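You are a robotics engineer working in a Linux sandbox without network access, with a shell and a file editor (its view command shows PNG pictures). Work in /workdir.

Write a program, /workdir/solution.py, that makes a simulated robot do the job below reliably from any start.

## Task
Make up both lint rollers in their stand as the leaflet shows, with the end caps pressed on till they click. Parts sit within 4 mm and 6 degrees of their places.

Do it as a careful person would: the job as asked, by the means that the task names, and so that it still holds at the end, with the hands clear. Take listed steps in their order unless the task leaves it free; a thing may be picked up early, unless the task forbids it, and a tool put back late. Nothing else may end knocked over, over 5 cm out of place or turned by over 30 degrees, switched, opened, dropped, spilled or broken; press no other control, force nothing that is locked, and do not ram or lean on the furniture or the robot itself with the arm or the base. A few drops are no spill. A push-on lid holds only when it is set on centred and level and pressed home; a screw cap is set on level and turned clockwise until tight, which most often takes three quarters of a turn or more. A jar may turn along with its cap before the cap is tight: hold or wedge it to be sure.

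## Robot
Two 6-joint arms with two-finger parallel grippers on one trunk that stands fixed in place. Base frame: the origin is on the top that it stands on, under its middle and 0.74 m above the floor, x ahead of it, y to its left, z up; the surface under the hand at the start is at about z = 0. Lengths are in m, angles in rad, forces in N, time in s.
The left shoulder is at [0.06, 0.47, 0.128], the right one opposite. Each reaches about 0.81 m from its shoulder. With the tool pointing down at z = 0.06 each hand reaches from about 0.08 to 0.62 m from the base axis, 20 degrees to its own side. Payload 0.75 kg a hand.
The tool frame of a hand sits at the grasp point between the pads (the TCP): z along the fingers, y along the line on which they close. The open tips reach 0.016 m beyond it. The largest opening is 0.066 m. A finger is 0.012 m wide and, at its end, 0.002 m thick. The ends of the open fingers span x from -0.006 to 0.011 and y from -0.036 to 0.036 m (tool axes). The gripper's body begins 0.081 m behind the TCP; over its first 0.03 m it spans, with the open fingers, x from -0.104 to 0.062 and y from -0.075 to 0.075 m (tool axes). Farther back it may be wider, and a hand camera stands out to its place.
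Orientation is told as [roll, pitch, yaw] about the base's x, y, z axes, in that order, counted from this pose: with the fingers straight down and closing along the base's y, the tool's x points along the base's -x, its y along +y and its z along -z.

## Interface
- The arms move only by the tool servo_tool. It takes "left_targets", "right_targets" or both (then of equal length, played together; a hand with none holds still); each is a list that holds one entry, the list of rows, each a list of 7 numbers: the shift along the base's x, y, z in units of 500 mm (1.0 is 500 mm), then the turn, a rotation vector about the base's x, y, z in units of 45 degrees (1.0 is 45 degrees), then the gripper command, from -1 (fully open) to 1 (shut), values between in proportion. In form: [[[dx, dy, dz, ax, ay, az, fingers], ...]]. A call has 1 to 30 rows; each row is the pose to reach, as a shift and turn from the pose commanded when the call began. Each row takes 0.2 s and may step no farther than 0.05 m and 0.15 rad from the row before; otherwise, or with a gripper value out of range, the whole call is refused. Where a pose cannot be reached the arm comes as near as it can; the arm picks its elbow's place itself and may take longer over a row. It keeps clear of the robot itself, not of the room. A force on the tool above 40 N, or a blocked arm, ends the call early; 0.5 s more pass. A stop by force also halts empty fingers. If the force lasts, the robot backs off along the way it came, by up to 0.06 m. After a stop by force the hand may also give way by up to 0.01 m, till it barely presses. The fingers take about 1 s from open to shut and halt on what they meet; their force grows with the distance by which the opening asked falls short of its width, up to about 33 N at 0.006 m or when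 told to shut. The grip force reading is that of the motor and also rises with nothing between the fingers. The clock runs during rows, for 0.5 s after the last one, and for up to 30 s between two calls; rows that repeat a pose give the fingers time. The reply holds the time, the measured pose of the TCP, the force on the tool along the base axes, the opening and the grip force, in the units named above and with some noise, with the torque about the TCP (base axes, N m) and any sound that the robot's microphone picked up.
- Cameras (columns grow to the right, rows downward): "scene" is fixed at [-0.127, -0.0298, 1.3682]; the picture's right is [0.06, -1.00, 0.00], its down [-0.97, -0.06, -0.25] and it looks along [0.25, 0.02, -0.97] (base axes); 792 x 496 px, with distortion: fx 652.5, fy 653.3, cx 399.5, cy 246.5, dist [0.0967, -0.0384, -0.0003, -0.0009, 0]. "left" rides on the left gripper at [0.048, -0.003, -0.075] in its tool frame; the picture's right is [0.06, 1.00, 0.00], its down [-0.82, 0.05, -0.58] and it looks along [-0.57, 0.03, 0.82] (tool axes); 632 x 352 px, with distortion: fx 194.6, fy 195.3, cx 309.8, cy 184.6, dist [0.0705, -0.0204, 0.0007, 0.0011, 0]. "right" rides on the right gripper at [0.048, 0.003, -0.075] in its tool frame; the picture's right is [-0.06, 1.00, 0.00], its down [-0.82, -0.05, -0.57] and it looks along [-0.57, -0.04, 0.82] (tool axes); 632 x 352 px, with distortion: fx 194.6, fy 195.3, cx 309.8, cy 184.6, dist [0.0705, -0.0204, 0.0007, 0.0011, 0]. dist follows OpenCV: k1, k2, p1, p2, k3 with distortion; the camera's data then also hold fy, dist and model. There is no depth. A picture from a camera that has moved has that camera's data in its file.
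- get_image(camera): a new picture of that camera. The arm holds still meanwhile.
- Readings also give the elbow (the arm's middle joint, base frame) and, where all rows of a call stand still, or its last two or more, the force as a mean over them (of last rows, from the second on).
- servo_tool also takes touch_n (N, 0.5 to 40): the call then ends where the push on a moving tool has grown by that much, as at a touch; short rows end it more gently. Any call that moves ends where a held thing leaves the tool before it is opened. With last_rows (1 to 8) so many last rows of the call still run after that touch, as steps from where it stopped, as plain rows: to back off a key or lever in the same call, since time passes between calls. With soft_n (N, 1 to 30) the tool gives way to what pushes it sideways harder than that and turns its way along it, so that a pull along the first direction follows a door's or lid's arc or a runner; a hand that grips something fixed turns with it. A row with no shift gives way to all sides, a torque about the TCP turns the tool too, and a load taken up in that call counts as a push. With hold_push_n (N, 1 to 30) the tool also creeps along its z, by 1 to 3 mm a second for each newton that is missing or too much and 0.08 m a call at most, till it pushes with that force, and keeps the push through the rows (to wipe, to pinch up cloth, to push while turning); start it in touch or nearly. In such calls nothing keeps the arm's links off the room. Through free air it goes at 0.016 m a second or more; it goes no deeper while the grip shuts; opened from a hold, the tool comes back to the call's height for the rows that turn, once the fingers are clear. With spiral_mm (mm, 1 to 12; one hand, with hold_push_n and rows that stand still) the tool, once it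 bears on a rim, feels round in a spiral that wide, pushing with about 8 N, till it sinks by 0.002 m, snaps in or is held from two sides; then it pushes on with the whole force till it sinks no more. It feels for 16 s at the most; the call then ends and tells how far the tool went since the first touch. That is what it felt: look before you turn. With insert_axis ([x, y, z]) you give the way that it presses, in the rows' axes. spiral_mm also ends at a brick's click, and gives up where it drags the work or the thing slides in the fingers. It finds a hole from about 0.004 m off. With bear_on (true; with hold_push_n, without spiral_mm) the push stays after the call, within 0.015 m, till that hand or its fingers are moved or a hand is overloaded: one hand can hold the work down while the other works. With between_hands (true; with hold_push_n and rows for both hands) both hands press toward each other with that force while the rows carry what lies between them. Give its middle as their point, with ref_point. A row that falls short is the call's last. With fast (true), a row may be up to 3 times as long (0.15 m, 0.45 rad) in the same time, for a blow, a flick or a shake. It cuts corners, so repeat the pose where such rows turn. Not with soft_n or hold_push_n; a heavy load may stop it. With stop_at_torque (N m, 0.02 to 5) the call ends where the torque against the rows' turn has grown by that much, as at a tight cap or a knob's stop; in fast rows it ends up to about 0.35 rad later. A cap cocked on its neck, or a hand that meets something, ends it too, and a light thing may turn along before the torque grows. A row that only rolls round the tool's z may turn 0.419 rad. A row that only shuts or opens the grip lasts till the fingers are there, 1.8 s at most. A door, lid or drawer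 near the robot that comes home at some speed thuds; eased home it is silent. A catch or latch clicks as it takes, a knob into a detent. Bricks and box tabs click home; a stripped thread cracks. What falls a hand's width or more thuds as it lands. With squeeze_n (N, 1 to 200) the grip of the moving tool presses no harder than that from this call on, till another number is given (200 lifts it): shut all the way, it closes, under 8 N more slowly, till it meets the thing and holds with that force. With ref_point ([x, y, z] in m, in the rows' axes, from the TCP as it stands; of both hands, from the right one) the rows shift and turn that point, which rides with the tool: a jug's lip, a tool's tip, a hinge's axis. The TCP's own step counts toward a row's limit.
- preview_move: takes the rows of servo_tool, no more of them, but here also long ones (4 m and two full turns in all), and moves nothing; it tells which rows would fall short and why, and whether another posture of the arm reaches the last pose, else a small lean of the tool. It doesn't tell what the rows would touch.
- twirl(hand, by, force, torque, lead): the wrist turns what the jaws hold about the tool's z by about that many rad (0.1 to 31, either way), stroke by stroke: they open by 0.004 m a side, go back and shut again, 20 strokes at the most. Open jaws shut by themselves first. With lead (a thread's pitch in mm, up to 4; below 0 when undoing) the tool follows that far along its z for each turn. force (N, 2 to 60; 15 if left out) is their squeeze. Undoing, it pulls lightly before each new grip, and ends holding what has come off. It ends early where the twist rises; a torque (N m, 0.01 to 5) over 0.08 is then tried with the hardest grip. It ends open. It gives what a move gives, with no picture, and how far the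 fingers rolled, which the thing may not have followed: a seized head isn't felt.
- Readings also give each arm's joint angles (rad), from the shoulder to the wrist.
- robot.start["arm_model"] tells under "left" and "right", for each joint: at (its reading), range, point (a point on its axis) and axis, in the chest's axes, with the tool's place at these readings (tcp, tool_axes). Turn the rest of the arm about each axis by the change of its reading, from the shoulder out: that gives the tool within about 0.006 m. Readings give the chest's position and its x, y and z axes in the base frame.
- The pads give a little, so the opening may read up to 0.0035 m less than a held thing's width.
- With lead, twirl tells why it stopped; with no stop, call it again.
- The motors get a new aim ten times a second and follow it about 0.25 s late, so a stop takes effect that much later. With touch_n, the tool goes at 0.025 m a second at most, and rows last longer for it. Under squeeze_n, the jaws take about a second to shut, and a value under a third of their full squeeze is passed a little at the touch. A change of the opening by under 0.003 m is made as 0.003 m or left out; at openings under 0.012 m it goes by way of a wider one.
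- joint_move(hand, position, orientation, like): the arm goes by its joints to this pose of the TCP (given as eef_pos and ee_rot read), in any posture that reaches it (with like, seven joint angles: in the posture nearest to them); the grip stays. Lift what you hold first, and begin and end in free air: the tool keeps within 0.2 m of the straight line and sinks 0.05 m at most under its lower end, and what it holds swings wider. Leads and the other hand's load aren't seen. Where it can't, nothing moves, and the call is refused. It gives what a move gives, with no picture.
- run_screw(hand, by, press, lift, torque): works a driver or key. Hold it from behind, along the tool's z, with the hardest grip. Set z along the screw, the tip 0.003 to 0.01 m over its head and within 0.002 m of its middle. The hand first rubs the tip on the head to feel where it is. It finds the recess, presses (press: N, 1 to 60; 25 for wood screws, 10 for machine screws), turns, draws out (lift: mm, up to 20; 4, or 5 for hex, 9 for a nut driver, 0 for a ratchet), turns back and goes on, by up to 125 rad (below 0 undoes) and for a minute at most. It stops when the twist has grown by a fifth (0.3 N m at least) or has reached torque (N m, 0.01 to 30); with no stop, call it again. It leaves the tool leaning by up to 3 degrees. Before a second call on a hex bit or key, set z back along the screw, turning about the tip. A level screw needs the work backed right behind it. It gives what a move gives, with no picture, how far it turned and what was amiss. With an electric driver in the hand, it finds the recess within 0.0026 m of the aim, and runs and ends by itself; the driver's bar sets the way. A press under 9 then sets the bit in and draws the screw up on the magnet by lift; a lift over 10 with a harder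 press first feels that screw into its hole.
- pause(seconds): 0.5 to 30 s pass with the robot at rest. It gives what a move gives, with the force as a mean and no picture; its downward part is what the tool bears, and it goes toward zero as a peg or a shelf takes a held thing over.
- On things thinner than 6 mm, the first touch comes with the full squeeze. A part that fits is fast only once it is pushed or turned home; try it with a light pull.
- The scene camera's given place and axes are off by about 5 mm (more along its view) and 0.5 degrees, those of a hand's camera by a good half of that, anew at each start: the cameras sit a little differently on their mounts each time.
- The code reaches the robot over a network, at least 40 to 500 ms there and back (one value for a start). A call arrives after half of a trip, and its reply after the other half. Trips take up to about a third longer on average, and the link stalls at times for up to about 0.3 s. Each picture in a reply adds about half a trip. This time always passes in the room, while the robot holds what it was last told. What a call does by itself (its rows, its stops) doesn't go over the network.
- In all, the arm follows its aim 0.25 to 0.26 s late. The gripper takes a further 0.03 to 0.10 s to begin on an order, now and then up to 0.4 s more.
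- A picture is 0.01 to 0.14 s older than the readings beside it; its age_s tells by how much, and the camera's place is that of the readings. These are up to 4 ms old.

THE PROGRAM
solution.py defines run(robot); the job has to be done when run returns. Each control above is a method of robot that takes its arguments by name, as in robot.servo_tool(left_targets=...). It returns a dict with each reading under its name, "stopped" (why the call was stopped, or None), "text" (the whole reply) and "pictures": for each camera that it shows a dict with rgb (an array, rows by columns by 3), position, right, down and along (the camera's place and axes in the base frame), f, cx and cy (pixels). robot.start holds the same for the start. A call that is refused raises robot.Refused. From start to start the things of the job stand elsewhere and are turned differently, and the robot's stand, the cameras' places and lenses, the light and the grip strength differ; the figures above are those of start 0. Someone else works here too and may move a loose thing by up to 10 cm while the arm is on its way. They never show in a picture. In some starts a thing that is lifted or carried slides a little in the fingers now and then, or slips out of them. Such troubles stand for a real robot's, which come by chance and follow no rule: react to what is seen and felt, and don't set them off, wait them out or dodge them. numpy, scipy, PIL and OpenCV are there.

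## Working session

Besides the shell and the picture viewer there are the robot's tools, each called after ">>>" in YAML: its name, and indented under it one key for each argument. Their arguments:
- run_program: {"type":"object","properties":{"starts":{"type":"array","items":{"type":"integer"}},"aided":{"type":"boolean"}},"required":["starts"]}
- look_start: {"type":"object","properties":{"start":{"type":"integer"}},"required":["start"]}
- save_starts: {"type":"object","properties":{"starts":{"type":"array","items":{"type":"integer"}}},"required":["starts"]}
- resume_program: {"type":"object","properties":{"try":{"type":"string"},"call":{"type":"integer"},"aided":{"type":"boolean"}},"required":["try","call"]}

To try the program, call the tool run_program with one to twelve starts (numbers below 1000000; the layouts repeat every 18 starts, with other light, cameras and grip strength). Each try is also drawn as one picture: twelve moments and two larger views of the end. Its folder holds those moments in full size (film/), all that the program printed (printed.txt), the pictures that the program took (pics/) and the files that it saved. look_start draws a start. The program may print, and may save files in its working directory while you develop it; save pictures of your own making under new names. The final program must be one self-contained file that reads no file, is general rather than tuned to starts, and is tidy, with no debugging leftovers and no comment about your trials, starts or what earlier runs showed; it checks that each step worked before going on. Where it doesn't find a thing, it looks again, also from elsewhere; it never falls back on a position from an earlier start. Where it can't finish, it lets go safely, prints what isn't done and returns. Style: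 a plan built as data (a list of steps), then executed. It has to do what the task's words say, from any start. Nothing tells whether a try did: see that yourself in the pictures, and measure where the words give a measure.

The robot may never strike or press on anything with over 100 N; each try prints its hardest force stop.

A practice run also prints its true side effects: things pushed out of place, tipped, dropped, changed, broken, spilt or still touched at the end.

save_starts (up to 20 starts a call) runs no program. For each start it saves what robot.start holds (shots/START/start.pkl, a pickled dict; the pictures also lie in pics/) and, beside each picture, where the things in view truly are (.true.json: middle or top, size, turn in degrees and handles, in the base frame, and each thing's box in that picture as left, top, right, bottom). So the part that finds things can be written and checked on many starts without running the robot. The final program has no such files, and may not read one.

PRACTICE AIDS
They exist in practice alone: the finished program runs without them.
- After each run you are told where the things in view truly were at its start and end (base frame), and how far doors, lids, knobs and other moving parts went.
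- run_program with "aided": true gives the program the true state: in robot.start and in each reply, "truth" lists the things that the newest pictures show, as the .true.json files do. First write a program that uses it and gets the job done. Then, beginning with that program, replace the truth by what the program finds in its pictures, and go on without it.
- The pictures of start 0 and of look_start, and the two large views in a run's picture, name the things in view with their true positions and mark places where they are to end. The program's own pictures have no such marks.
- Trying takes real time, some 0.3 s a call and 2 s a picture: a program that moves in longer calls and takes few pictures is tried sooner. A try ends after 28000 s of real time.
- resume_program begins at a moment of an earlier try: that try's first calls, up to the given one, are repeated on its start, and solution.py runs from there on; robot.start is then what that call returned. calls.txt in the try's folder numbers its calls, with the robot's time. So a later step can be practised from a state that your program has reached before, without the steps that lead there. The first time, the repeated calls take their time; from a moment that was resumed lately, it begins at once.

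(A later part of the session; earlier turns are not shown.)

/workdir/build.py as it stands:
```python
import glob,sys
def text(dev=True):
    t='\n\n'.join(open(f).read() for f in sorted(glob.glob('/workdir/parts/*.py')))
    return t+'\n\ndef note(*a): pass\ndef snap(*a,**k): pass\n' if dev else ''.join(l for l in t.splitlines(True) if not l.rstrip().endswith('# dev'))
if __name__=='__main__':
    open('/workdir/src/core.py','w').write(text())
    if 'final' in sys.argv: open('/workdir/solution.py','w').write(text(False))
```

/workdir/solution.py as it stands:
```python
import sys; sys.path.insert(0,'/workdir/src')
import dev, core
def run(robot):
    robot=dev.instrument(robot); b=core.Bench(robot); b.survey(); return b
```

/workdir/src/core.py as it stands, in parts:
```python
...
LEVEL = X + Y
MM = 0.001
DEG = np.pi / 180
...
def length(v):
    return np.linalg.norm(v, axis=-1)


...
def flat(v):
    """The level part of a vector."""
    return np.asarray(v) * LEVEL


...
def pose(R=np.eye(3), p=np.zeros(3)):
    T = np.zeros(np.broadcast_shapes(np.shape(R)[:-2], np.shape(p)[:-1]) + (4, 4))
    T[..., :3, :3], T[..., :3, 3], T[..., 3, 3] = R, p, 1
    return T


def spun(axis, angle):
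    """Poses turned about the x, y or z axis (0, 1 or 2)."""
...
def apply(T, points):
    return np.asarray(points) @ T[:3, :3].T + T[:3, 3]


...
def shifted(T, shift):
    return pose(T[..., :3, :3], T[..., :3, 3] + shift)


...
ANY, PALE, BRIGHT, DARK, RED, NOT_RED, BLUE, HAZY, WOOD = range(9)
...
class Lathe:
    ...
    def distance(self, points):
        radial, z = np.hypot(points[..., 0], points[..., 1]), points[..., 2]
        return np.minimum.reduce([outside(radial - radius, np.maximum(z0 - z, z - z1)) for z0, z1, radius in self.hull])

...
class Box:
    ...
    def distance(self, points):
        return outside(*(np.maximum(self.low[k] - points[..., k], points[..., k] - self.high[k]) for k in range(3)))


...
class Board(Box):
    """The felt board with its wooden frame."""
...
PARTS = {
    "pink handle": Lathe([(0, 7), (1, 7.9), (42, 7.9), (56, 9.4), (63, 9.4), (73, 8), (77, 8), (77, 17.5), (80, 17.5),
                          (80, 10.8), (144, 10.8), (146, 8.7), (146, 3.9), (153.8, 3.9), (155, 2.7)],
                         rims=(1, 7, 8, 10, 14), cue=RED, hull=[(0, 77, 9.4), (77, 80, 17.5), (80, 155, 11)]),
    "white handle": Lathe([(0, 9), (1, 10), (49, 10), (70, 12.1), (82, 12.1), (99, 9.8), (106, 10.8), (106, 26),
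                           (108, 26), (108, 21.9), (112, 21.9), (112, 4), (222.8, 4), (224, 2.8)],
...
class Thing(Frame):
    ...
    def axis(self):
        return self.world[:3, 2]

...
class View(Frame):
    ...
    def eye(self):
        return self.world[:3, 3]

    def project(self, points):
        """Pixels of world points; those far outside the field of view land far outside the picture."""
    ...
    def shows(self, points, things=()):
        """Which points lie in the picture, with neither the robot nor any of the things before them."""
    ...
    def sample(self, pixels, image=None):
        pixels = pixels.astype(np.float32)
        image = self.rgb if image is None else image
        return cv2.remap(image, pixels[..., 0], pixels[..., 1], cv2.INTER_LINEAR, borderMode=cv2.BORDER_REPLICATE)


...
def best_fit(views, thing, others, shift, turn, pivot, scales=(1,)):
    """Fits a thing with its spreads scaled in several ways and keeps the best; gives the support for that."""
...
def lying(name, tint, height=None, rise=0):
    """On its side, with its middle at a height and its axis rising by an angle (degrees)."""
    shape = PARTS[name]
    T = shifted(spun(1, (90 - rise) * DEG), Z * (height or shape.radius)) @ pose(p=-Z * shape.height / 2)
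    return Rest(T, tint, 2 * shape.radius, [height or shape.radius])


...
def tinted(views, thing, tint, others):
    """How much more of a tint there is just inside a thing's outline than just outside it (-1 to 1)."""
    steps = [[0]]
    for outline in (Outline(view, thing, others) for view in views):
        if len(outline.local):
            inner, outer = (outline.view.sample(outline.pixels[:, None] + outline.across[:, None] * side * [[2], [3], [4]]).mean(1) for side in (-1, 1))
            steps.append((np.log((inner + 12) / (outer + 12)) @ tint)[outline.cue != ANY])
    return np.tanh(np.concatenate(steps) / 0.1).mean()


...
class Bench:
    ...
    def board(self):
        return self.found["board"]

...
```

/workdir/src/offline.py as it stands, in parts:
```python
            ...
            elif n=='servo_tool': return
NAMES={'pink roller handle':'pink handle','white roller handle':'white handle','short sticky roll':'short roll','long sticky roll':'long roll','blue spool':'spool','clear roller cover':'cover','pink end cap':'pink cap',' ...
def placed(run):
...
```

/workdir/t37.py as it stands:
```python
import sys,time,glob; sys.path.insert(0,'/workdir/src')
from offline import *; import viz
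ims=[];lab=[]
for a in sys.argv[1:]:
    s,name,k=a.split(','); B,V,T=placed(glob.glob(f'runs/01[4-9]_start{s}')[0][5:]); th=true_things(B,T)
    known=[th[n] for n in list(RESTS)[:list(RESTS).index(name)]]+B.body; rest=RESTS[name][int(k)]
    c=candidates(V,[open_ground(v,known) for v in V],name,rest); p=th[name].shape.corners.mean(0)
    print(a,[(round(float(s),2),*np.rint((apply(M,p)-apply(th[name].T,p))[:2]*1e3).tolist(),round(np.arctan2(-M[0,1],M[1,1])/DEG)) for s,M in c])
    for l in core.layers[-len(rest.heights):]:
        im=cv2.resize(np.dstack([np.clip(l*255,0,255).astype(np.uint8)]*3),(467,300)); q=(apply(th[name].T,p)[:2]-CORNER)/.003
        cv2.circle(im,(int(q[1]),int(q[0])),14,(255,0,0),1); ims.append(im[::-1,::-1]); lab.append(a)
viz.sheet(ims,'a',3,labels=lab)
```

View /workdir/pics/a.png

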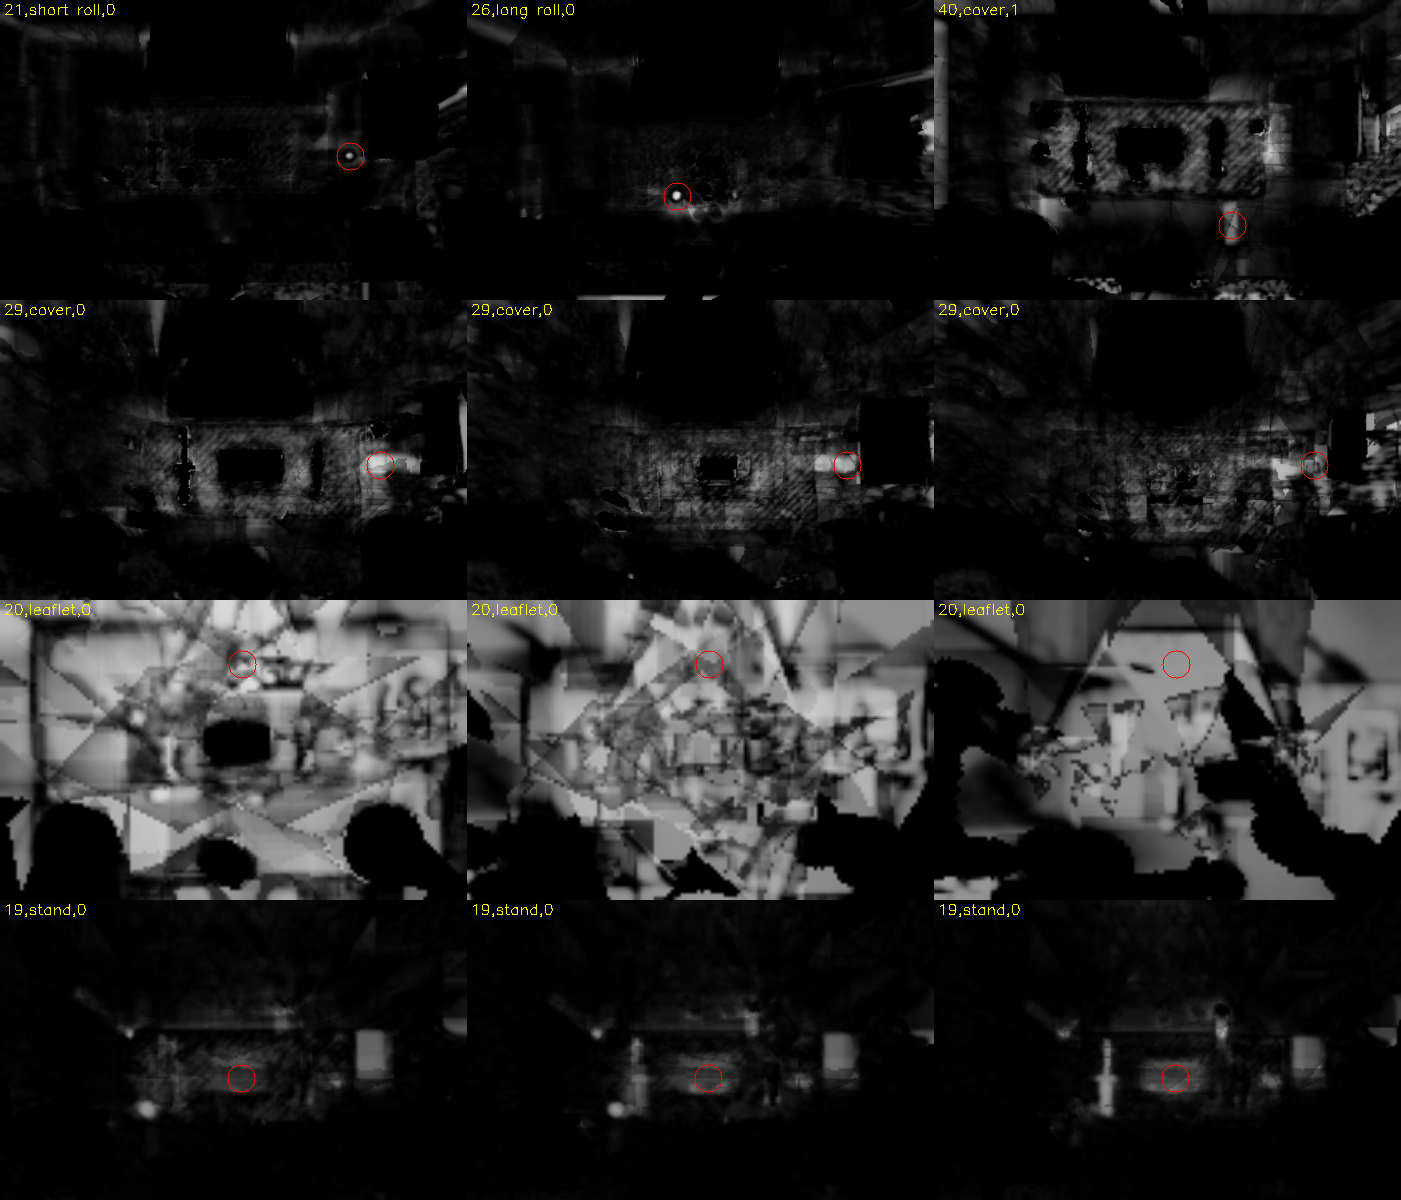

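```bash
cd /workdir && cat > parts/70_search.py <<'E'
# ---------------------------------------------------------------------------------------------
# Searching the bench for things
# ---------------------------------------------------------------------------------------------

CORNER, EXTENT = np.array([-0.1, -0.72]), np.array([0.9, 1.44])     # the part of the top that is searched
NEAR_BOARD = 0.23

# A way for a thing to rest: its pose at the origin; the mix of the logarithms of red, green and blue in which it then
# stands out from the ground; heights at which it does; and how far inside its outline that begins.
Rest = namedtuple("Rest", "pose tint heights inset", defaults=[0])
WHITE, PINK, AZURE, HAZE, HOLE = (1, 1, -0.5), (1.6, -1.2, 0.4), (-1, 0, 1), (-2, 0, 3), (-0.5, 0, 0)


def lying(name, tint, height=None, rise=0):
    """On its side, with its middle at a height and its axis rising by an angle (degrees)."""
    height = height or PARTS[name].radius
    return Rest(shifted(spun(1, (90 - rise) * DEG), Z * height) @ pose(p=-Z * PARTS[name].height / 2), tint, [height])


RESTS = {
    "board": [Rest(pose(), (1, -1, 0), [0.003])],
    "stand": [Rest(pose(), (-1, 1, 0), [0.006, 0.023, 0.04])],
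    "leaflet": [Rest(spun(1, 29.3 * DEG), (0, 2, -1), [0.01, 0.09, 0.17, 0.25])],
    "tub": [Rest(pose(), WHITE, [0.085])],
    "spool": [Rest(pose(), AZURE, [0.02, 0.06, 0.098]), lying("spool", AZURE)],
    "pink handle": [lying("pink handle", PINK, *way) for way in ((0.022, 0), (0.0174, 7), (0.0176, -6))],
    "pink cap": [Rest(pose(), PINK, [0.01]), lying("pink cap", PINK)],
    "white handle": [lying("white handle", WHITE, *way) for way in ((0.0295, 0), (0.027, 8.5), (0.0245, -11))],
    "long roll": [Rest(pose(), HOLE, [0.096], 0.003), lying("long roll", WHITE)],
    "short roll": [Rest(pose(), HOLE, [0.059], 0.004), lying("short roll", WHITE)],
    "white cap": [Rest(pose(), WHITE, [0.01]), lying("white cap", WHITE)],
    "cover": [Rest(pose(), HAZE, [0.04, 0.085, 0.127]), lying("cover", HAZE)],
}


def lattice(corner, counts, cell, z):
    x, y = np.indices(counts) * cell
    return np.stack([x + corner[0], y + corner[1], 0 * x + z], -1)


def against_ground(view, known, board):
    """How each pixel differs from the bare ground behind it, in the logarithm of each colour; a fourth channel
    weighs it, with nothing for what is known already and little for a view whose pose is unsure."""
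    pixels = lattice((1, 1), view.size // 3, 3, 0)[..., :2].swapaxes(0, 1)
    rays = view.rays(pixels).reshape(*pixels.shape[:2], 3)
    ends = view.eye + rays * np.minimum((view.eye[2] - Board.height) / np.maximum(-rays[..., 2:], 1e-3), 3)
    seen = cv2.erode(np.uint8(view.shows(ends, known)), np.ones((3, 3))) > 0
    zones = np.digitize(board.distance(flat(ends)), [-0.006, 0.002, NEAR_BOARD]) if board else 0 * seen
    colours, ground = view.sample(pixels), np.zeros(ends.shape, np.float32)
    for zone in range(3):
        if (seen & (zones == zone)).any():
            ground[zones >= zone] = np.median(colours[seen & (zones == zone)], axis=0)
    ground, seen = (cv2.resize(np.float32(image), tuple(view.size)) for image in (ground, seen))
    return np.dstack([np.log((view.rgb + 12) / (ground + 12)), seen * (1 if view.placed else 0.15)])


def candidates(images, name, rest, board):
    """Likely poses for a thing that rests in one way. The views are laid over each other at some heights; there its
    tint has to stand out inside its outline, and not round it."""
    thing = Thing(name, rest.pose)
    size = length(flat(apply(thing.T, thing.shape.corners))).max()
    cell = max(size / 35, 0.004)
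    half = int(size / cell) + 4
    yaws = np.arange(0.0, 360, 360 if name in PARTS and thing.axis[2] > 0.9 else np.clip(150 // half, 3, 10))
    turns = [cv2.getRotationMatrix2D((half, half), yaw, 1) for yaw in yaws]
    cells, scores = lattice(CORNER, (EXTENT / cell).astype(int), cell, 0), 0
    for z in rest.heights:
        seen = np.array([view.sample(view.project(cells + Z * (z + 0.006)), image) for view, image in images.items()])
        layer = (np.tanh(seen[..., :3] @ np.float32(rest.tint) / 0.35) * seen[..., 3]).sum(0) / (seen[..., 3].sum(0) + 1)
        beyond = (thing.distance(lattice(-half * cell * LEVEL, (2 * half + 1,) * 2, cell, z)) + rest.inset) / cell
        inside = np.clip(0.5 - beyond, 0, 1)
        round_it = (beyond > 0.3) & (beyond < 3.5)
        pattern = (inside / inside.sum() - 0.85 * round_it / round_it.sum()) / len(rest.heights)
        scores += np.array([cv2.filter2D(layer, -1, cv2.warpAffine(pattern, turn, pattern.shape)) for turn in turns])
        layers.append(layer * 0.7 + 0.3); del layers[:-9]  # dev
    if board:
        scores *= board.distance(cells) < NEAR_BOARD
        cells[..., 2] = Board.height * (board.distance(cells) < 0) * (name != "leaflet")
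    peaks = np.argwhere((scores == ndimage.maximum_filter(scores, 7, mode="wrap")) & (scores > 0.4 * scores.max()))
    return [(scores[k, i, j], shifted(spun(2, yaws[k] * DEG), cells[i, j]) @ rest.pose)
            for k, i, j in peaks[np.argsort(-scores[tuple(peaks.T)])][:6]]


layers = []  # dev


def tinted(views, thing, tint, others):
    """How much more of a tint there is just inside a thing's outline than just outside it (-1 to 1)."""
    steps = [[0]]
    for outline in (Outline(view, thing, others) for view in views):
        if len(outline.local):
            inner, outer = (outline.view.sample(outline.pixels[:, None] + outline.across[:, None] * side * [[2], [3], [4]]).mean(1) for side in (-1, 1))
            steps.append((np.log((inner + 12) / (outer + 12)) @ tint)[outline.cue != ANY])
    return np.tanh(np.concatenate(steps) / 0.1).mean()


def locate(views, name, known, board):
    images = {view: against_ground(view, known, board) for view in views}
    placed, results = [view for view in views if view.placed], []
    for rest in RESTS[name]:
        for score, start in candidates(images, name, rest, board):
            thing = Thing(name, start)
            pivot = thing.shape.corners.mean(0)
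            share, count = best_fit(placed, thing, known, LEVEL * 4 * MM, Z * 0.004 / length(thing.shape.corners - pivot).max(), pivot, (1,) if name in PARTS else (1, 3))
            results.append((score, share, count, tinted(placed, thing, rest.tint, known), thing))
    results.sort(key=lambda result: -result[1])
    locate.results = results  # dev
    return results[0][-1]
E
sed -i 's/c=candidates(V,\[open_ground(v,known) for v in V\],name,rest)/c=candidates({v:against_ground(v,known,B.board) for v in V},name,rest,B.board)/' t37.py
python3 build.py; python3 t37.py "21,short roll,0" "26,long roll,0" "40,cover,1" 29,cover,0 20,leaflet,0 19,stand,0 "27,white cap,0" "28,pink handle,0"
```

```text
21,short roll,0 [(0.37, 1.0, -0.0, 0), (0.26, 353.0, 184.0, 0), (0.24, -19.0, -168.0, 0), (0.24, -327.0, 4.0, 0), (0.23, 357.0, 608.0, 0), (0.23, -19.0, -116.0, 0)]
26,long roll,0 [(0.49, 1.0, -0.0, 0), (0.23, 41.0, -556.0, 0), (0.22, -219.0, -288.0, 0), (0.22, 393.0, 124.0, 0), (0.22, 41.0, -108.0, 0), (0.21, 369.0, -324.0, 0)]
40,cover,1 [(0.37, 8.0, -1.0, 0), (0.37, 8.0, -1.0, -178), (0.27, 264.0, -337.0, 0), (0.26, 264.0, -337.0, -178), (0.24, 304.0, 123.0, -157), (0.24, 304.0, 123.0, 28)]
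29,cover,0 [(0.37, -1.0, 5.0, 0), (0.21, -25.0, 321.0, 0), (0.16, 363.0, 673.0, 0), (0.16, 79.0, 349.0, 0)]
20,leaflet,0 [(0.24, -11.0, -3.0, 0), (0.2, 3.0, 10.0, 171), (0.17, 51.0, 25.0, -150), (0.16, -72.0, 31.0, -3), (0.15, 46.0, 3.0, 159), (0.15, -73.0, 59.0, -27)]
19,stand,0 [(0.36, -0.0, -2.0, 180), (0.35, -0.0, -2.0, 0), (0.21, -36.0, -46.0, 85), (0.19, -36.0, -46.0, -90), (0.18, -56.0, 222.0, -125), (0.17, -64.0, 218.0, 45)]
27,white cap,0 [(0.85, 2.0, -4.0, 0)]
28,pink handle,0 [(0.55, -2.0, 0.0, -6), (0.53, 2.0, 0.0, 180), (0.41, 106.0, 656.0, -96), (0.37, 102.0, 636.0, 84), (0.25, 30.0, -56.0, -72), (0.24, 58.0, -28.0, -114)]
```

View /workdir/pics/a.png

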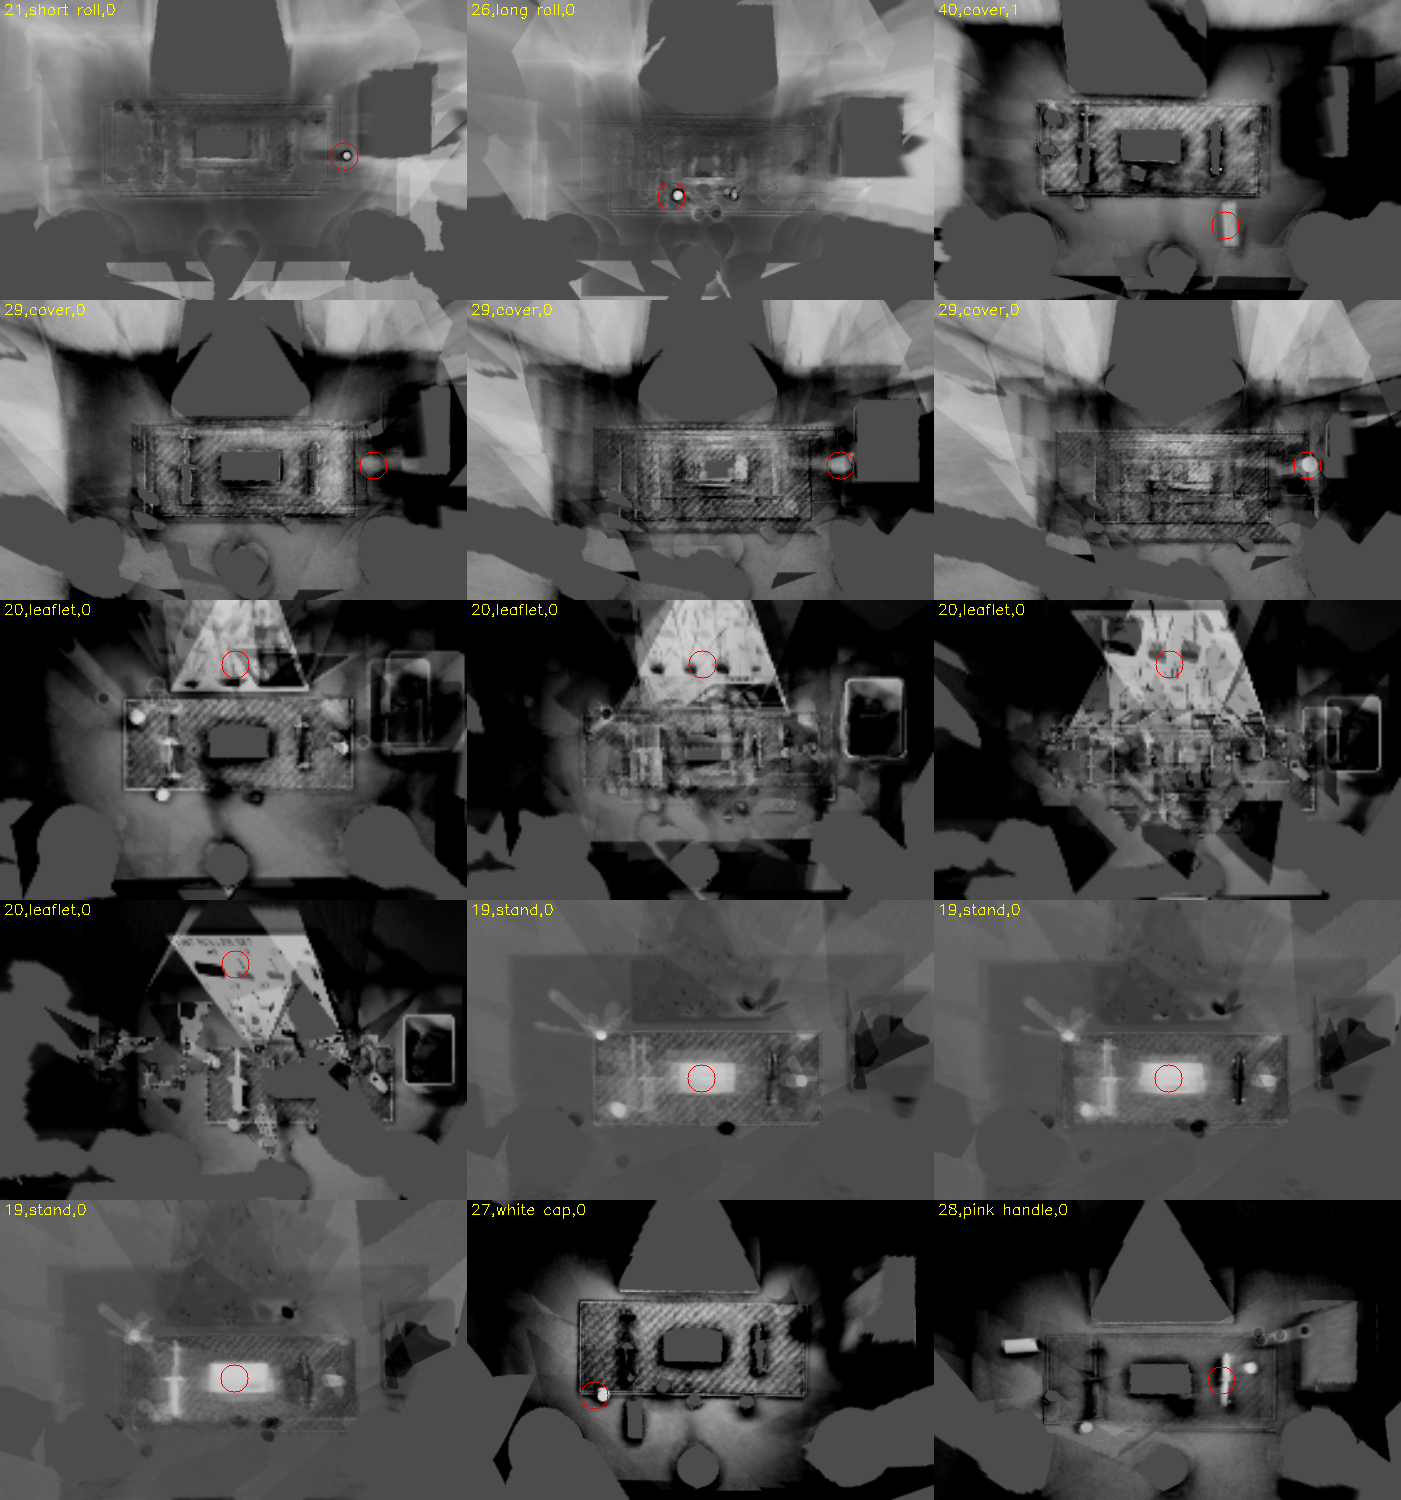

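```bash
cd /workdir && ls && wc -l parts/*.py && cat build.py
```

```text
build.py
exp13.py
exp_survey.py
exp_tap.py
parts
pics
reg.pkl
reg2.pkl
runs
shots
snaps.py
solution.py
src
start0
state72.pkl
stub_aided.py
t1.py
t10.py
t11.py
t12.py
t13.py
t14.py
t15.py
t16.py
t2.py
t20.py
t21.py
t22.py
t23.py
t24.py
t25.py
t26.py
t27.py
t28.py
t29.py
t3.py
t30.py
t31.py
t32.py
t33.py
t34.py
t35.py
t36.py
t37.py
t4.py
t5.py
t6.py
t7.py
t8.py
t9.py
truth.py
  142 parts/10_geometry.py
  228 parts/20_shapes.py
  287 parts/30_fit.py
   74 parts/40_kinematics.py
  233 parts/50_arm.py
  169 parts/60_planning.py
  108 parts/70_search.py
  125 parts/75_bench.py
  183 parts/80_work.py
 1549 total
import glob,sys
def text(dev=True):
    t='\n\n'.join(open(f).read() for f in sorted(glob.glob('/workdir/parts/*.py')))
    return t+'\n\ndef note(*a): pass\ndef snap(*a,**k): pass\n' if dev else ''.join(l for l in t.splitlines(True) if not l.rstrip().endswith('# dev'))
if __name__=='__main__':
    open('/workdir/src/core.py','w').write(text())
    if 'final' in sys.argv: open('/workdir/solution.py','w').write(text(False))
```

```bash
cd /workdir && cat parts/10_geometry.py parts/20_shapes.py
```

```text
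from collections import namedtuple
from functools import lru_cache
from itertools import product

import cv2
import numpy as np
from scipy import ndimage
from scipy.sparse.csgraph import dijkstra
from scipy.spatial.distance import cdist
from scipy.spatial.transform import Rotation

# ---------------------------------------------------------------------------------------------
# Rigid geometry
# ---------------------------------------------------------------------------------------------

X, Y, Z = np.eye(3)
LEVEL = X + Y
MM = 0.001
DEG = np.pi / 180
random = np.random.default_rng(0)


class Trouble(Exception):
    """A step did not go as it should."""


def length(v):
    return np.linalg.norm(v, axis=-1)


def unit(v):
    return np.asarray(v, float) / np.maximum(length(v), 1e-12)[..., None]


def flat(v):
    """The level part of a vector."""
    return np.asarray(v) * LEVEL


def rot(turn):
    return Rotation.from_rotvec(turn).as_matrix()


def turn_of(R):
    return Rotation.from_matrix(R).as_rotvec()


def swing(a, b):
    """The shortest turn that takes direction a to direction b."""
    axis = np.cross(a, b) + 1e-11 * np.cross(a, [0.6, 0.8, 0.0])
    return unit(axis) * np.arctan2(length(axis), (a * b).sum(-1))[..., None]


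def pose(R=np.eye(3), p=np.zeros(3)):
    T = np.zeros(np.broadcast_shapes(np.shape(R)[:-2], np.shape(p)[:-1]) + (4, 4))
    T[..., :3, :3], T[..., :3, 3], T[..., 3, 3] = R, p, 1
    return T


def spun(axis, angle):
    """Poses turned about the x, y or z axis (0, 1 or 2)."""
    T = np.tile(np.eye(4), np.shape(angle) + (1, 1))
    i, j = (axis + 1) % 3, (axis + 2) % 3
    T[..., i, i] = T[..., j, j] = np.cos(angle)
    T[..., j, i], T[..., i, j] = np.sin(angle), -np.sin(angle)
    return T


def inv(T):
    return np.linalg.inv(T)


def apply(T, points):
    return np.asarray(points) @ T[:3, :3].T + T[:3, 3]


def apply_each(poses, points):
    return points @ poses[..., :3, :3].swapaxes(-1, -2) + poses[..., None, :3, 3]


def shifted(T, shift):
    return pose(T[..., :3, :3], T[..., :3, 3] + shift)


def turned(T, turn, pivot):
    R = rot(turn)
    return pose(R, pivot - R @ pivot) @ T


def difference(A, B):
    """The shift and the turn that take pose B to pose A."""
    turn = turn_of(A[..., :3, :3] @ B[..., :3, :3].swapaxes(-1, -2))
    return np.concatenate([A[..., :3, 3] - B[..., :3, 3], turn], -1)


def between(A, B, count):
    """Poses on the straight way from A to B, without A."""
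    move = np.linspace(0, 1, count + 1)[1:, None] * difference(B, A)
    return pose(rot(move[:, 3:]) @ A[:3, :3], A[:3, 3] + move[:, :3])


def axis_pose(foot, axis):
    """A frame at foot whose z runs along axis."""
    return pose(rot(swing(Z, unit(axis))), foot)


def into_span(enter, leave, start, step, low, high):
    """Narrows the stretch of each ray start + t * step to where it lies between low and high."""
    step = np.where(np.abs(step) < 1e-12, 1e-12, step)
    a, b = (low - start) / step, (high - start) / step
    return np.maximum(enter, np.minimum(a, b)), np.minimum(leave, np.maximum(a, b))


def behind_box(eye, points, low, high):
    enter, leave = 0.0, 1.0
    for k in range(3):
        enter, leave = into_span(enter, leave, eye[k], points[:, k] - eye[k], low[k], high[k])
    return leave > enter


def behind_cylinders(eye, points, cylinders):
    """Which points are hidden from eye by any of the cylinders (z0, z1, radius) round the z axis."""
    z0, z1, radius = np.asarray(cylinders).T[:, :, None]
    ray = points - eye
    a = np.maximum(ray[:, 0] ** 2 + ray[:, 1] ** 2, 1e-14)
    middle = -(ray[:, :2] @ eye[:2]) / a
    half = np.sqrt(np.maximum(middle ** 2 - (eye[:2] @ eye[:2] - radius ** 2) / a, 0))
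    enter, leave = into_span(np.maximum(middle - half, 0), np.minimum(middle + half, 1), eye[2], ray[:, 2], z0, z1)
    return (leave > enter).any(0)


def behind_balls(eye, points, centres, radii):
    ray = points - eye
    reach = length(ray)[:, None]
    along = (ray / reach) @ (centres - eye).T
    nearest = np.clip(along, 0, reach)
    return (((centres - eye) ** 2).sum(1) - 2 * nearest * along + nearest ** 2 < radii ** 2).any(1)


def outside(*beyond):
    """Signed distance from a solid, given how far points lie beyond it along each of its axes."""
    return np.sqrt(sum(np.maximum(b, 0) ** 2 for b in beyond)) + np.minimum(np.maximum.reduce(beyond), 0)
# ---------------------------------------------------------------------------------------------
# Shapes: the edges that each thing shows to a camera, and what it hides
# ---------------------------------------------------------------------------------------------

# What tells the two sides of an edge apart; it is greater on the inner side.
ANY, PALE, BRIGHT, DARK, RED, NOT_RED, BLUE, HAZY, WOOD = range(9)


def edge_rows(points, along, outward, cue):
    """Edge samples as rows of: point, direction of the edge, direction away from the thing, cue."""
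    rows = np.empty((len(points), 10))
    rows[:, 0:3], rows[:, 3:6], rows[:, 6:9], rows[:, 9] = points, along, outward, cue
    return rows


def line_edge(a, b, outward, cue, spacing):
    a, b = np.asarray(a, float), np.asarray(b, float)
    count = max(2, int(length(b - a) / spacing))
    return edge_rows(a + (b - a) * ((np.arange(count) + 0.5) / count)[:, None], unit(b - a), outward, cue)


def spokes(count):
    angle = (np.arange(count) + 0.5) * 2 * np.pi / count
    return np.column_stack([np.cos(angle), np.sin(angle), 0 * angle])


def round_about(radial):
    return radial[:, [1, 0, 2]] * [-1, 1, 0]


def rectangle_edges(half_x, half_y, z, cue, spacing):
    corners = [(half_x, half_y, z), (-half_x, half_y, z), (-half_x, -half_y, z), (half_x, -half_y, z)]
    return [line_edge(corners[k], corners[(k + 1) % 4], out, cue, spacing) for k, out in enumerate((Y, -X, -Y, X))]


class Lathe:
    """A round part: its outline as (height, radius) in mm, the corners that show as rims, the rings that
    show on its ends and the cylinders (from, to, radius) that enclose it."""

    def __init__(self, outline, rims, cue, rings=(), hull=None, clear=False):
        self.outline = np.array(outline, float) * MM
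        self.rims, self.cue, self.rings, self.clear = rims, cue, rings, clear
        self.height, self.radius = self.outline.max(0)
        self.corners = np.array([*product((-self.radius, self.radius), (-self.radius, self.radius), (0, self.height))])
        self.hull = np.array(hull) * MM if hull else [(0.0, self.height, self.radius)]
        self.bands = [(a, b) for a, b in zip(self.outline, self.outline[1:]) if b[0] - a[0] > 1.4 * MM]
        self.cores = [(a[0] + 0.1 * MM, b[0] - 0.1 * MM, min(a[1], b[1]) - 0.3 * MM) for a, b in self.bands]

    def radius_at(self, z):
        return np.interp(z, *self.outline.T)

    def edges(self, eye, focal):
        rows = [self.flank(eye, focal, a, b) for a, b in self.bands]
        rows += [self.rim(eye, focal, k) for k in self.rims]
        for z, facing in ((0, eye[2] < 0), (self.height, eye[2] > self.height)):
            if facing and abs(unit(eye - Z * z)[2]) > 0.3:
                for radius, cue in self.rings:
                    radial = spokes(self.samples(eye, focal, z, 2 * np.pi * radius * MM))
                    rows.append(edge_rows(radial * radius * MM + Z * z, round_about(radial), radial, cue))
        return np.vstack(rows)

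    @staticmethod
    def samples(eye, focal, z, extent, least=10):
        return int(np.clip(extent * focal / length(eye - Z * z) / 3, least, 70))

    def flank(self, eye, focal, a, b):
        """Where the line of sight grazes the band between outline corners a and b."""
        middle = (a[0] + b[0]) / 2
        count = self.samples(eye, focal, middle, (b[0] - a[0]) * length(unit(eye - Z * middle)[:2]), 1)
        z, radius = np.tile(a + (b - a) * ((np.arange(count) + 0.5) / count)[:, None], (2, 1)).T
        slope = (b[1] - a[1]) / (b[0] - a[0])
        graze = (radius + slope * (eye[2] - z)) / max(length(eye[:2]), 1e-9)
        angle = np.arctan2(eye[1], eye[0]) + np.repeat([1, -1], count) * np.arccos(np.clip(graze, -1, 1))
        radial = np.column_stack([np.cos(angle), np.sin(angle), 0 * angle])
        points = radial * radius[:, None] + Z * z[:, None]
        return edge_rows(points, unit(radial * slope + Z), radial, self.cue)[np.abs(graze) < 0.95]

    def rim(self, eye, focal, k):
        """Outline corner k all round; it has the part's cue where it is seen against the background."""
        closed = np.vstack([[0, 0], self.outline, [self.height, 0]])
        z, radius = closed[k + 1]
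        radial = spokes(self.samples(eye, focal, z, 2 * np.pi * radius))
        points = radial * radius + Z * z
        normals = [unit(radial * dz - Z * dr) for dz, dr in np.diff(closed[k:k + 3], axis=0)]
        below, above = (((eye - points) * normal).sum(1) > 0 for normal in normals)
        cue = np.where(below != above, self.cue, ANY)
        rows = edge_rows(points, round_about(radial), unit(normals[0] + normals[1]), cue)
        return rows if self.clear else rows[below | above]

    def hides(self, eye, points):
        return np.zeros(len(points), bool) if self.clear else behind_cylinders(eye, points, self.cores)

    def distance(self, points):
        radial, z = np.hypot(points[..., 0], points[..., 1]), points[..., 2]
        return np.minimum.reduce([outside(radial - radius, np.maximum(z0 - z, z - z1)) for z0, z1, radius in self.hull])

    def balls(self):
        """Balls (x, y, z, radius) that fill the part."""
        rows = []
        for z0, z1, radius in self.hull:
            size = min(radius, max((z1 - z0) / 2, 4 * MM), 12 * MM)
            ring = spokes(6 if radius > size else 1) * (radius - size)
            for z in np.linspace(z0 + size, z1 - size, int(np.ceil((z1 - z0) / size / 2))):
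                rows += [[x, y, z, size] for x, y, _ in ring]
        return np.array(rows)


class Box:
    """A solid between two corners, with any edges of it that are looked for."""

    def __init__(self, low, high, rows=()):
        self.low, self.high, self.rows = np.array(low, float), np.array(high, float), rows
        self.corners = np.array([*product(*zip(low, high))])

    def edges(self, eye, focal):
        return np.vstack(self.rows)

    def hides(self, eye, points):
        return behind_box(eye, points, self.low + 0.4 * MM, self.high - 0.4 * MM)

    def distance(self, points):
        return outside(*(np.maximum(self.low[k] - points[..., k], points[..., k] - self.high[k]) for k in range(3)))


class Balls:
    def __init__(self, centres, radii):
        self.centres, self.radii = centres.reshape(-1, 3), np.resize(radii, centres.size // 3)

    def distance(self, points):
        return (cdist(points.reshape(-1, 3), self.centres) - self.radii).min(1).reshape(points.shape[:-1])


class Board(Box):
    """The felt board with its wooden frame."""
    half, height = np.array([0.140, 0.350]), 0.008

    def __init__(self):
        felt = np.vstack(rectangle_edges(*self.half - 0.0055, self.height, WOOD, 0.008))
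        felt[:, 6:9] *= -1
        super().__init__([*-self.half, -0.02], [*self.half, self.height], felt)

    def edges(self, eye, focal):
        """The felt's edge, thinned out where it is far away."""
        rays = self.rows[:, :3] - eye
        pixels = 0.008 * focal * length(np.cross(rays, self.rows[:, 3:6])) / length(rays) ** 2
        return self.rows[np.diff(np.cumsum(np.minimum(pixels / 4, 1) ** 2) // 1, prepend=0) > 0]


class Stand(Box):
    """The block with its two holes (sideways place, radius), each named as it is labelled."""
    half, height, depth = np.array([0.042, 0.085]), 0.046, 0.038
    holes = {"HOME": (0.0423, 0.0111), "TRAVEL": (-0.046, 0.0091)}

    def __init__(self):
        rows = rectangle_edges(*self.half, self.height, ANY, 0.004)
        for y, radius in self.holes.values():
            radial = spokes(32)
            rows.append(edge_rows(radial * radius + [0, y, self.height], round_about(radial), radial, DARK))
        for corner in self.half * [(1, 1), (1, -1), (-1, 1), (-1, -1)]:
            rows.append(line_edge([*corner, 0.012], [*corner, self.height], unit([*np.sign(corner), 0]), ANY, 0.005))
        super().__init__([*-self.half, 0], [*self.half, self.height], rows)

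    def edges(self, eye, focal):
        rows = np.vstack(self.rows)
        beyond = rows[:, :3] + unit(rows[:, :3] - eye) * 0.01
        rows[(rows[:, 9] == ANY) & ~self.hides(eye, beyond), 9] = NOT_RED
        return rows


class Leaflet(Box):
    def __init__(self, half=0.21, height=0.307):
        rows = [line_edge([0, -half, z], [0, half, z], out, BRIGHT, 0.012) for z, out in ((0.002, -Z), (height, Z))]
        rows += [line_edge(out * half, out * half + Z * height, out, BRIGHT, 0.012) for out in (Y, -Y)]
        super().__init__([-0.002, -half, 0], [0.015, half, height], rows)

    def hides(self, eye, points):
        return super().hides(eye, points) & (points[:, 0] > MM)


class Rim(Box):
    """The rim of the washing tub."""
    half, height, width = np.array([0.1215, 0.0915]), 0.089, 0.008

    def __init__(self):
        rows = [side[3:-3] for side in rectangle_edges(*self.half, self.height, BRIGHT, 0.008)]
        super().__init__([*-self.half, self.height - self.width], [*self.half, self.height], rows)

    def distance(self, points):
        return np.maximum(super().distance(points), (self.half - np.abs(points[..., :2])).min(-1) - self.width)


class Fingers:
    """The fingers as their hand's camera sees them: x, y beyond half the opening and z in mm, in tool axes."""
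    lines = [((4.8, -0.2, 15.6), (-3.9, 0.2, 14.9), (0, -1, 1), 0.8),
             ((-2.4, 0.2, 12.6), (-24.0, 6.2, -47.2), (-0.3, -1, 0), 2.0),
             ((8.0, 1.6, 17.4), (15.5, 17.3, -19.7), (1, 0, 1), 1.5),
             ((23.7, 10.7, -43.1), (26.0, 22.2, -44.8), (1, 0, 1), 1.0)]
    corners = [(5, 0, 16), (8, 1.6, 18), (-4, 0, 15), (-24, 6, -47), (-24, 9, -75), (-24, 120, -75), (15, 90, -40)]

    def __init__(self, opening):
        self.opening = opening

    def place(self, points, side):
        return (np.array(points) * MM + Y * self.opening / 2) * [1, side, 1]

    def edges(self, eye, focal):
        return np.vstack([line_edge(*self.place([a, b], side), np.multiply(outward, [1, side, 1]), DARK, spacing * MM)
                          for side in (1, -1) for a, b, outward, spacing in self.lines])

    def hides(self, eye, points):
        return np.zeros(len(points), bool)


PARTS = {
    "pink handle": Lathe([(0, 7), (1, 7.9), (42, 7.9), (56, 9.4), (63, 9.4), (73, 8), (77, 8), (77, 17.5), (80, 17.5),
                          (80, 10.8), (144, 10.8), (146, 8.7), (146, 3.9), (153.8, 3.9), (155, 2.7)],
                         rims=(1, 7, 8, 10, 14), cue=RED, hull=[(0, 77, 9.4), (77, 80, 17.5), (80, 155, 11)]),
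    "white handle": Lathe([(0, 9), (1, 10), (49, 10), (70, 12.1), (82, 12.1), (99, 9.8), (106, 10.8), (106, 26),
                           (108, 26), (108, 21.9), (112, 21.9), (112, 4), (222.8, 4), (224, 2.8)],
                          rims=(1, 7, 8, 10, 13), cue=PALE, hull=[(0, 106, 12), (106, 112, 26), (112, 224, 4)]),
    "short roll": Lathe([(0, 16.1), (64, 16.1)], rims=(0, 1), cue=PALE, rings=[(12.6, DARK)]),
    "long roll": Lathe([(0, 19.5), (100, 19.5)], rims=(0, 1), cue=PALE, rings=[(16.8, DARK)]),
    "spool": Lathe([(0, 13.5), (1.3, 14.9), (100.7, 14.9), (102, 13.5)], rims=(1, 2), cue=BLUE, rings=[(4.5, DARK)]),
    "pink cap": Lathe([(0, 16.4), (14.4, 16.4), (16, 14.8)], rims=(0, 1, 2), cue=RED),
    "white cap": Lathe([(0, 19.4), (14.4, 19.4), (16, 17.8)], rims=(0, 1, 2), cue=PALE),
    "cover": Lathe([(0, 25), (130, 25)], rims=(0, 1), cue=HAZY, clear=True),
}
SHAPES = {"board": Board(), "stand": Stand(), "leaflet": Leaflet(), "tub": Rim(), **PARTS}
```

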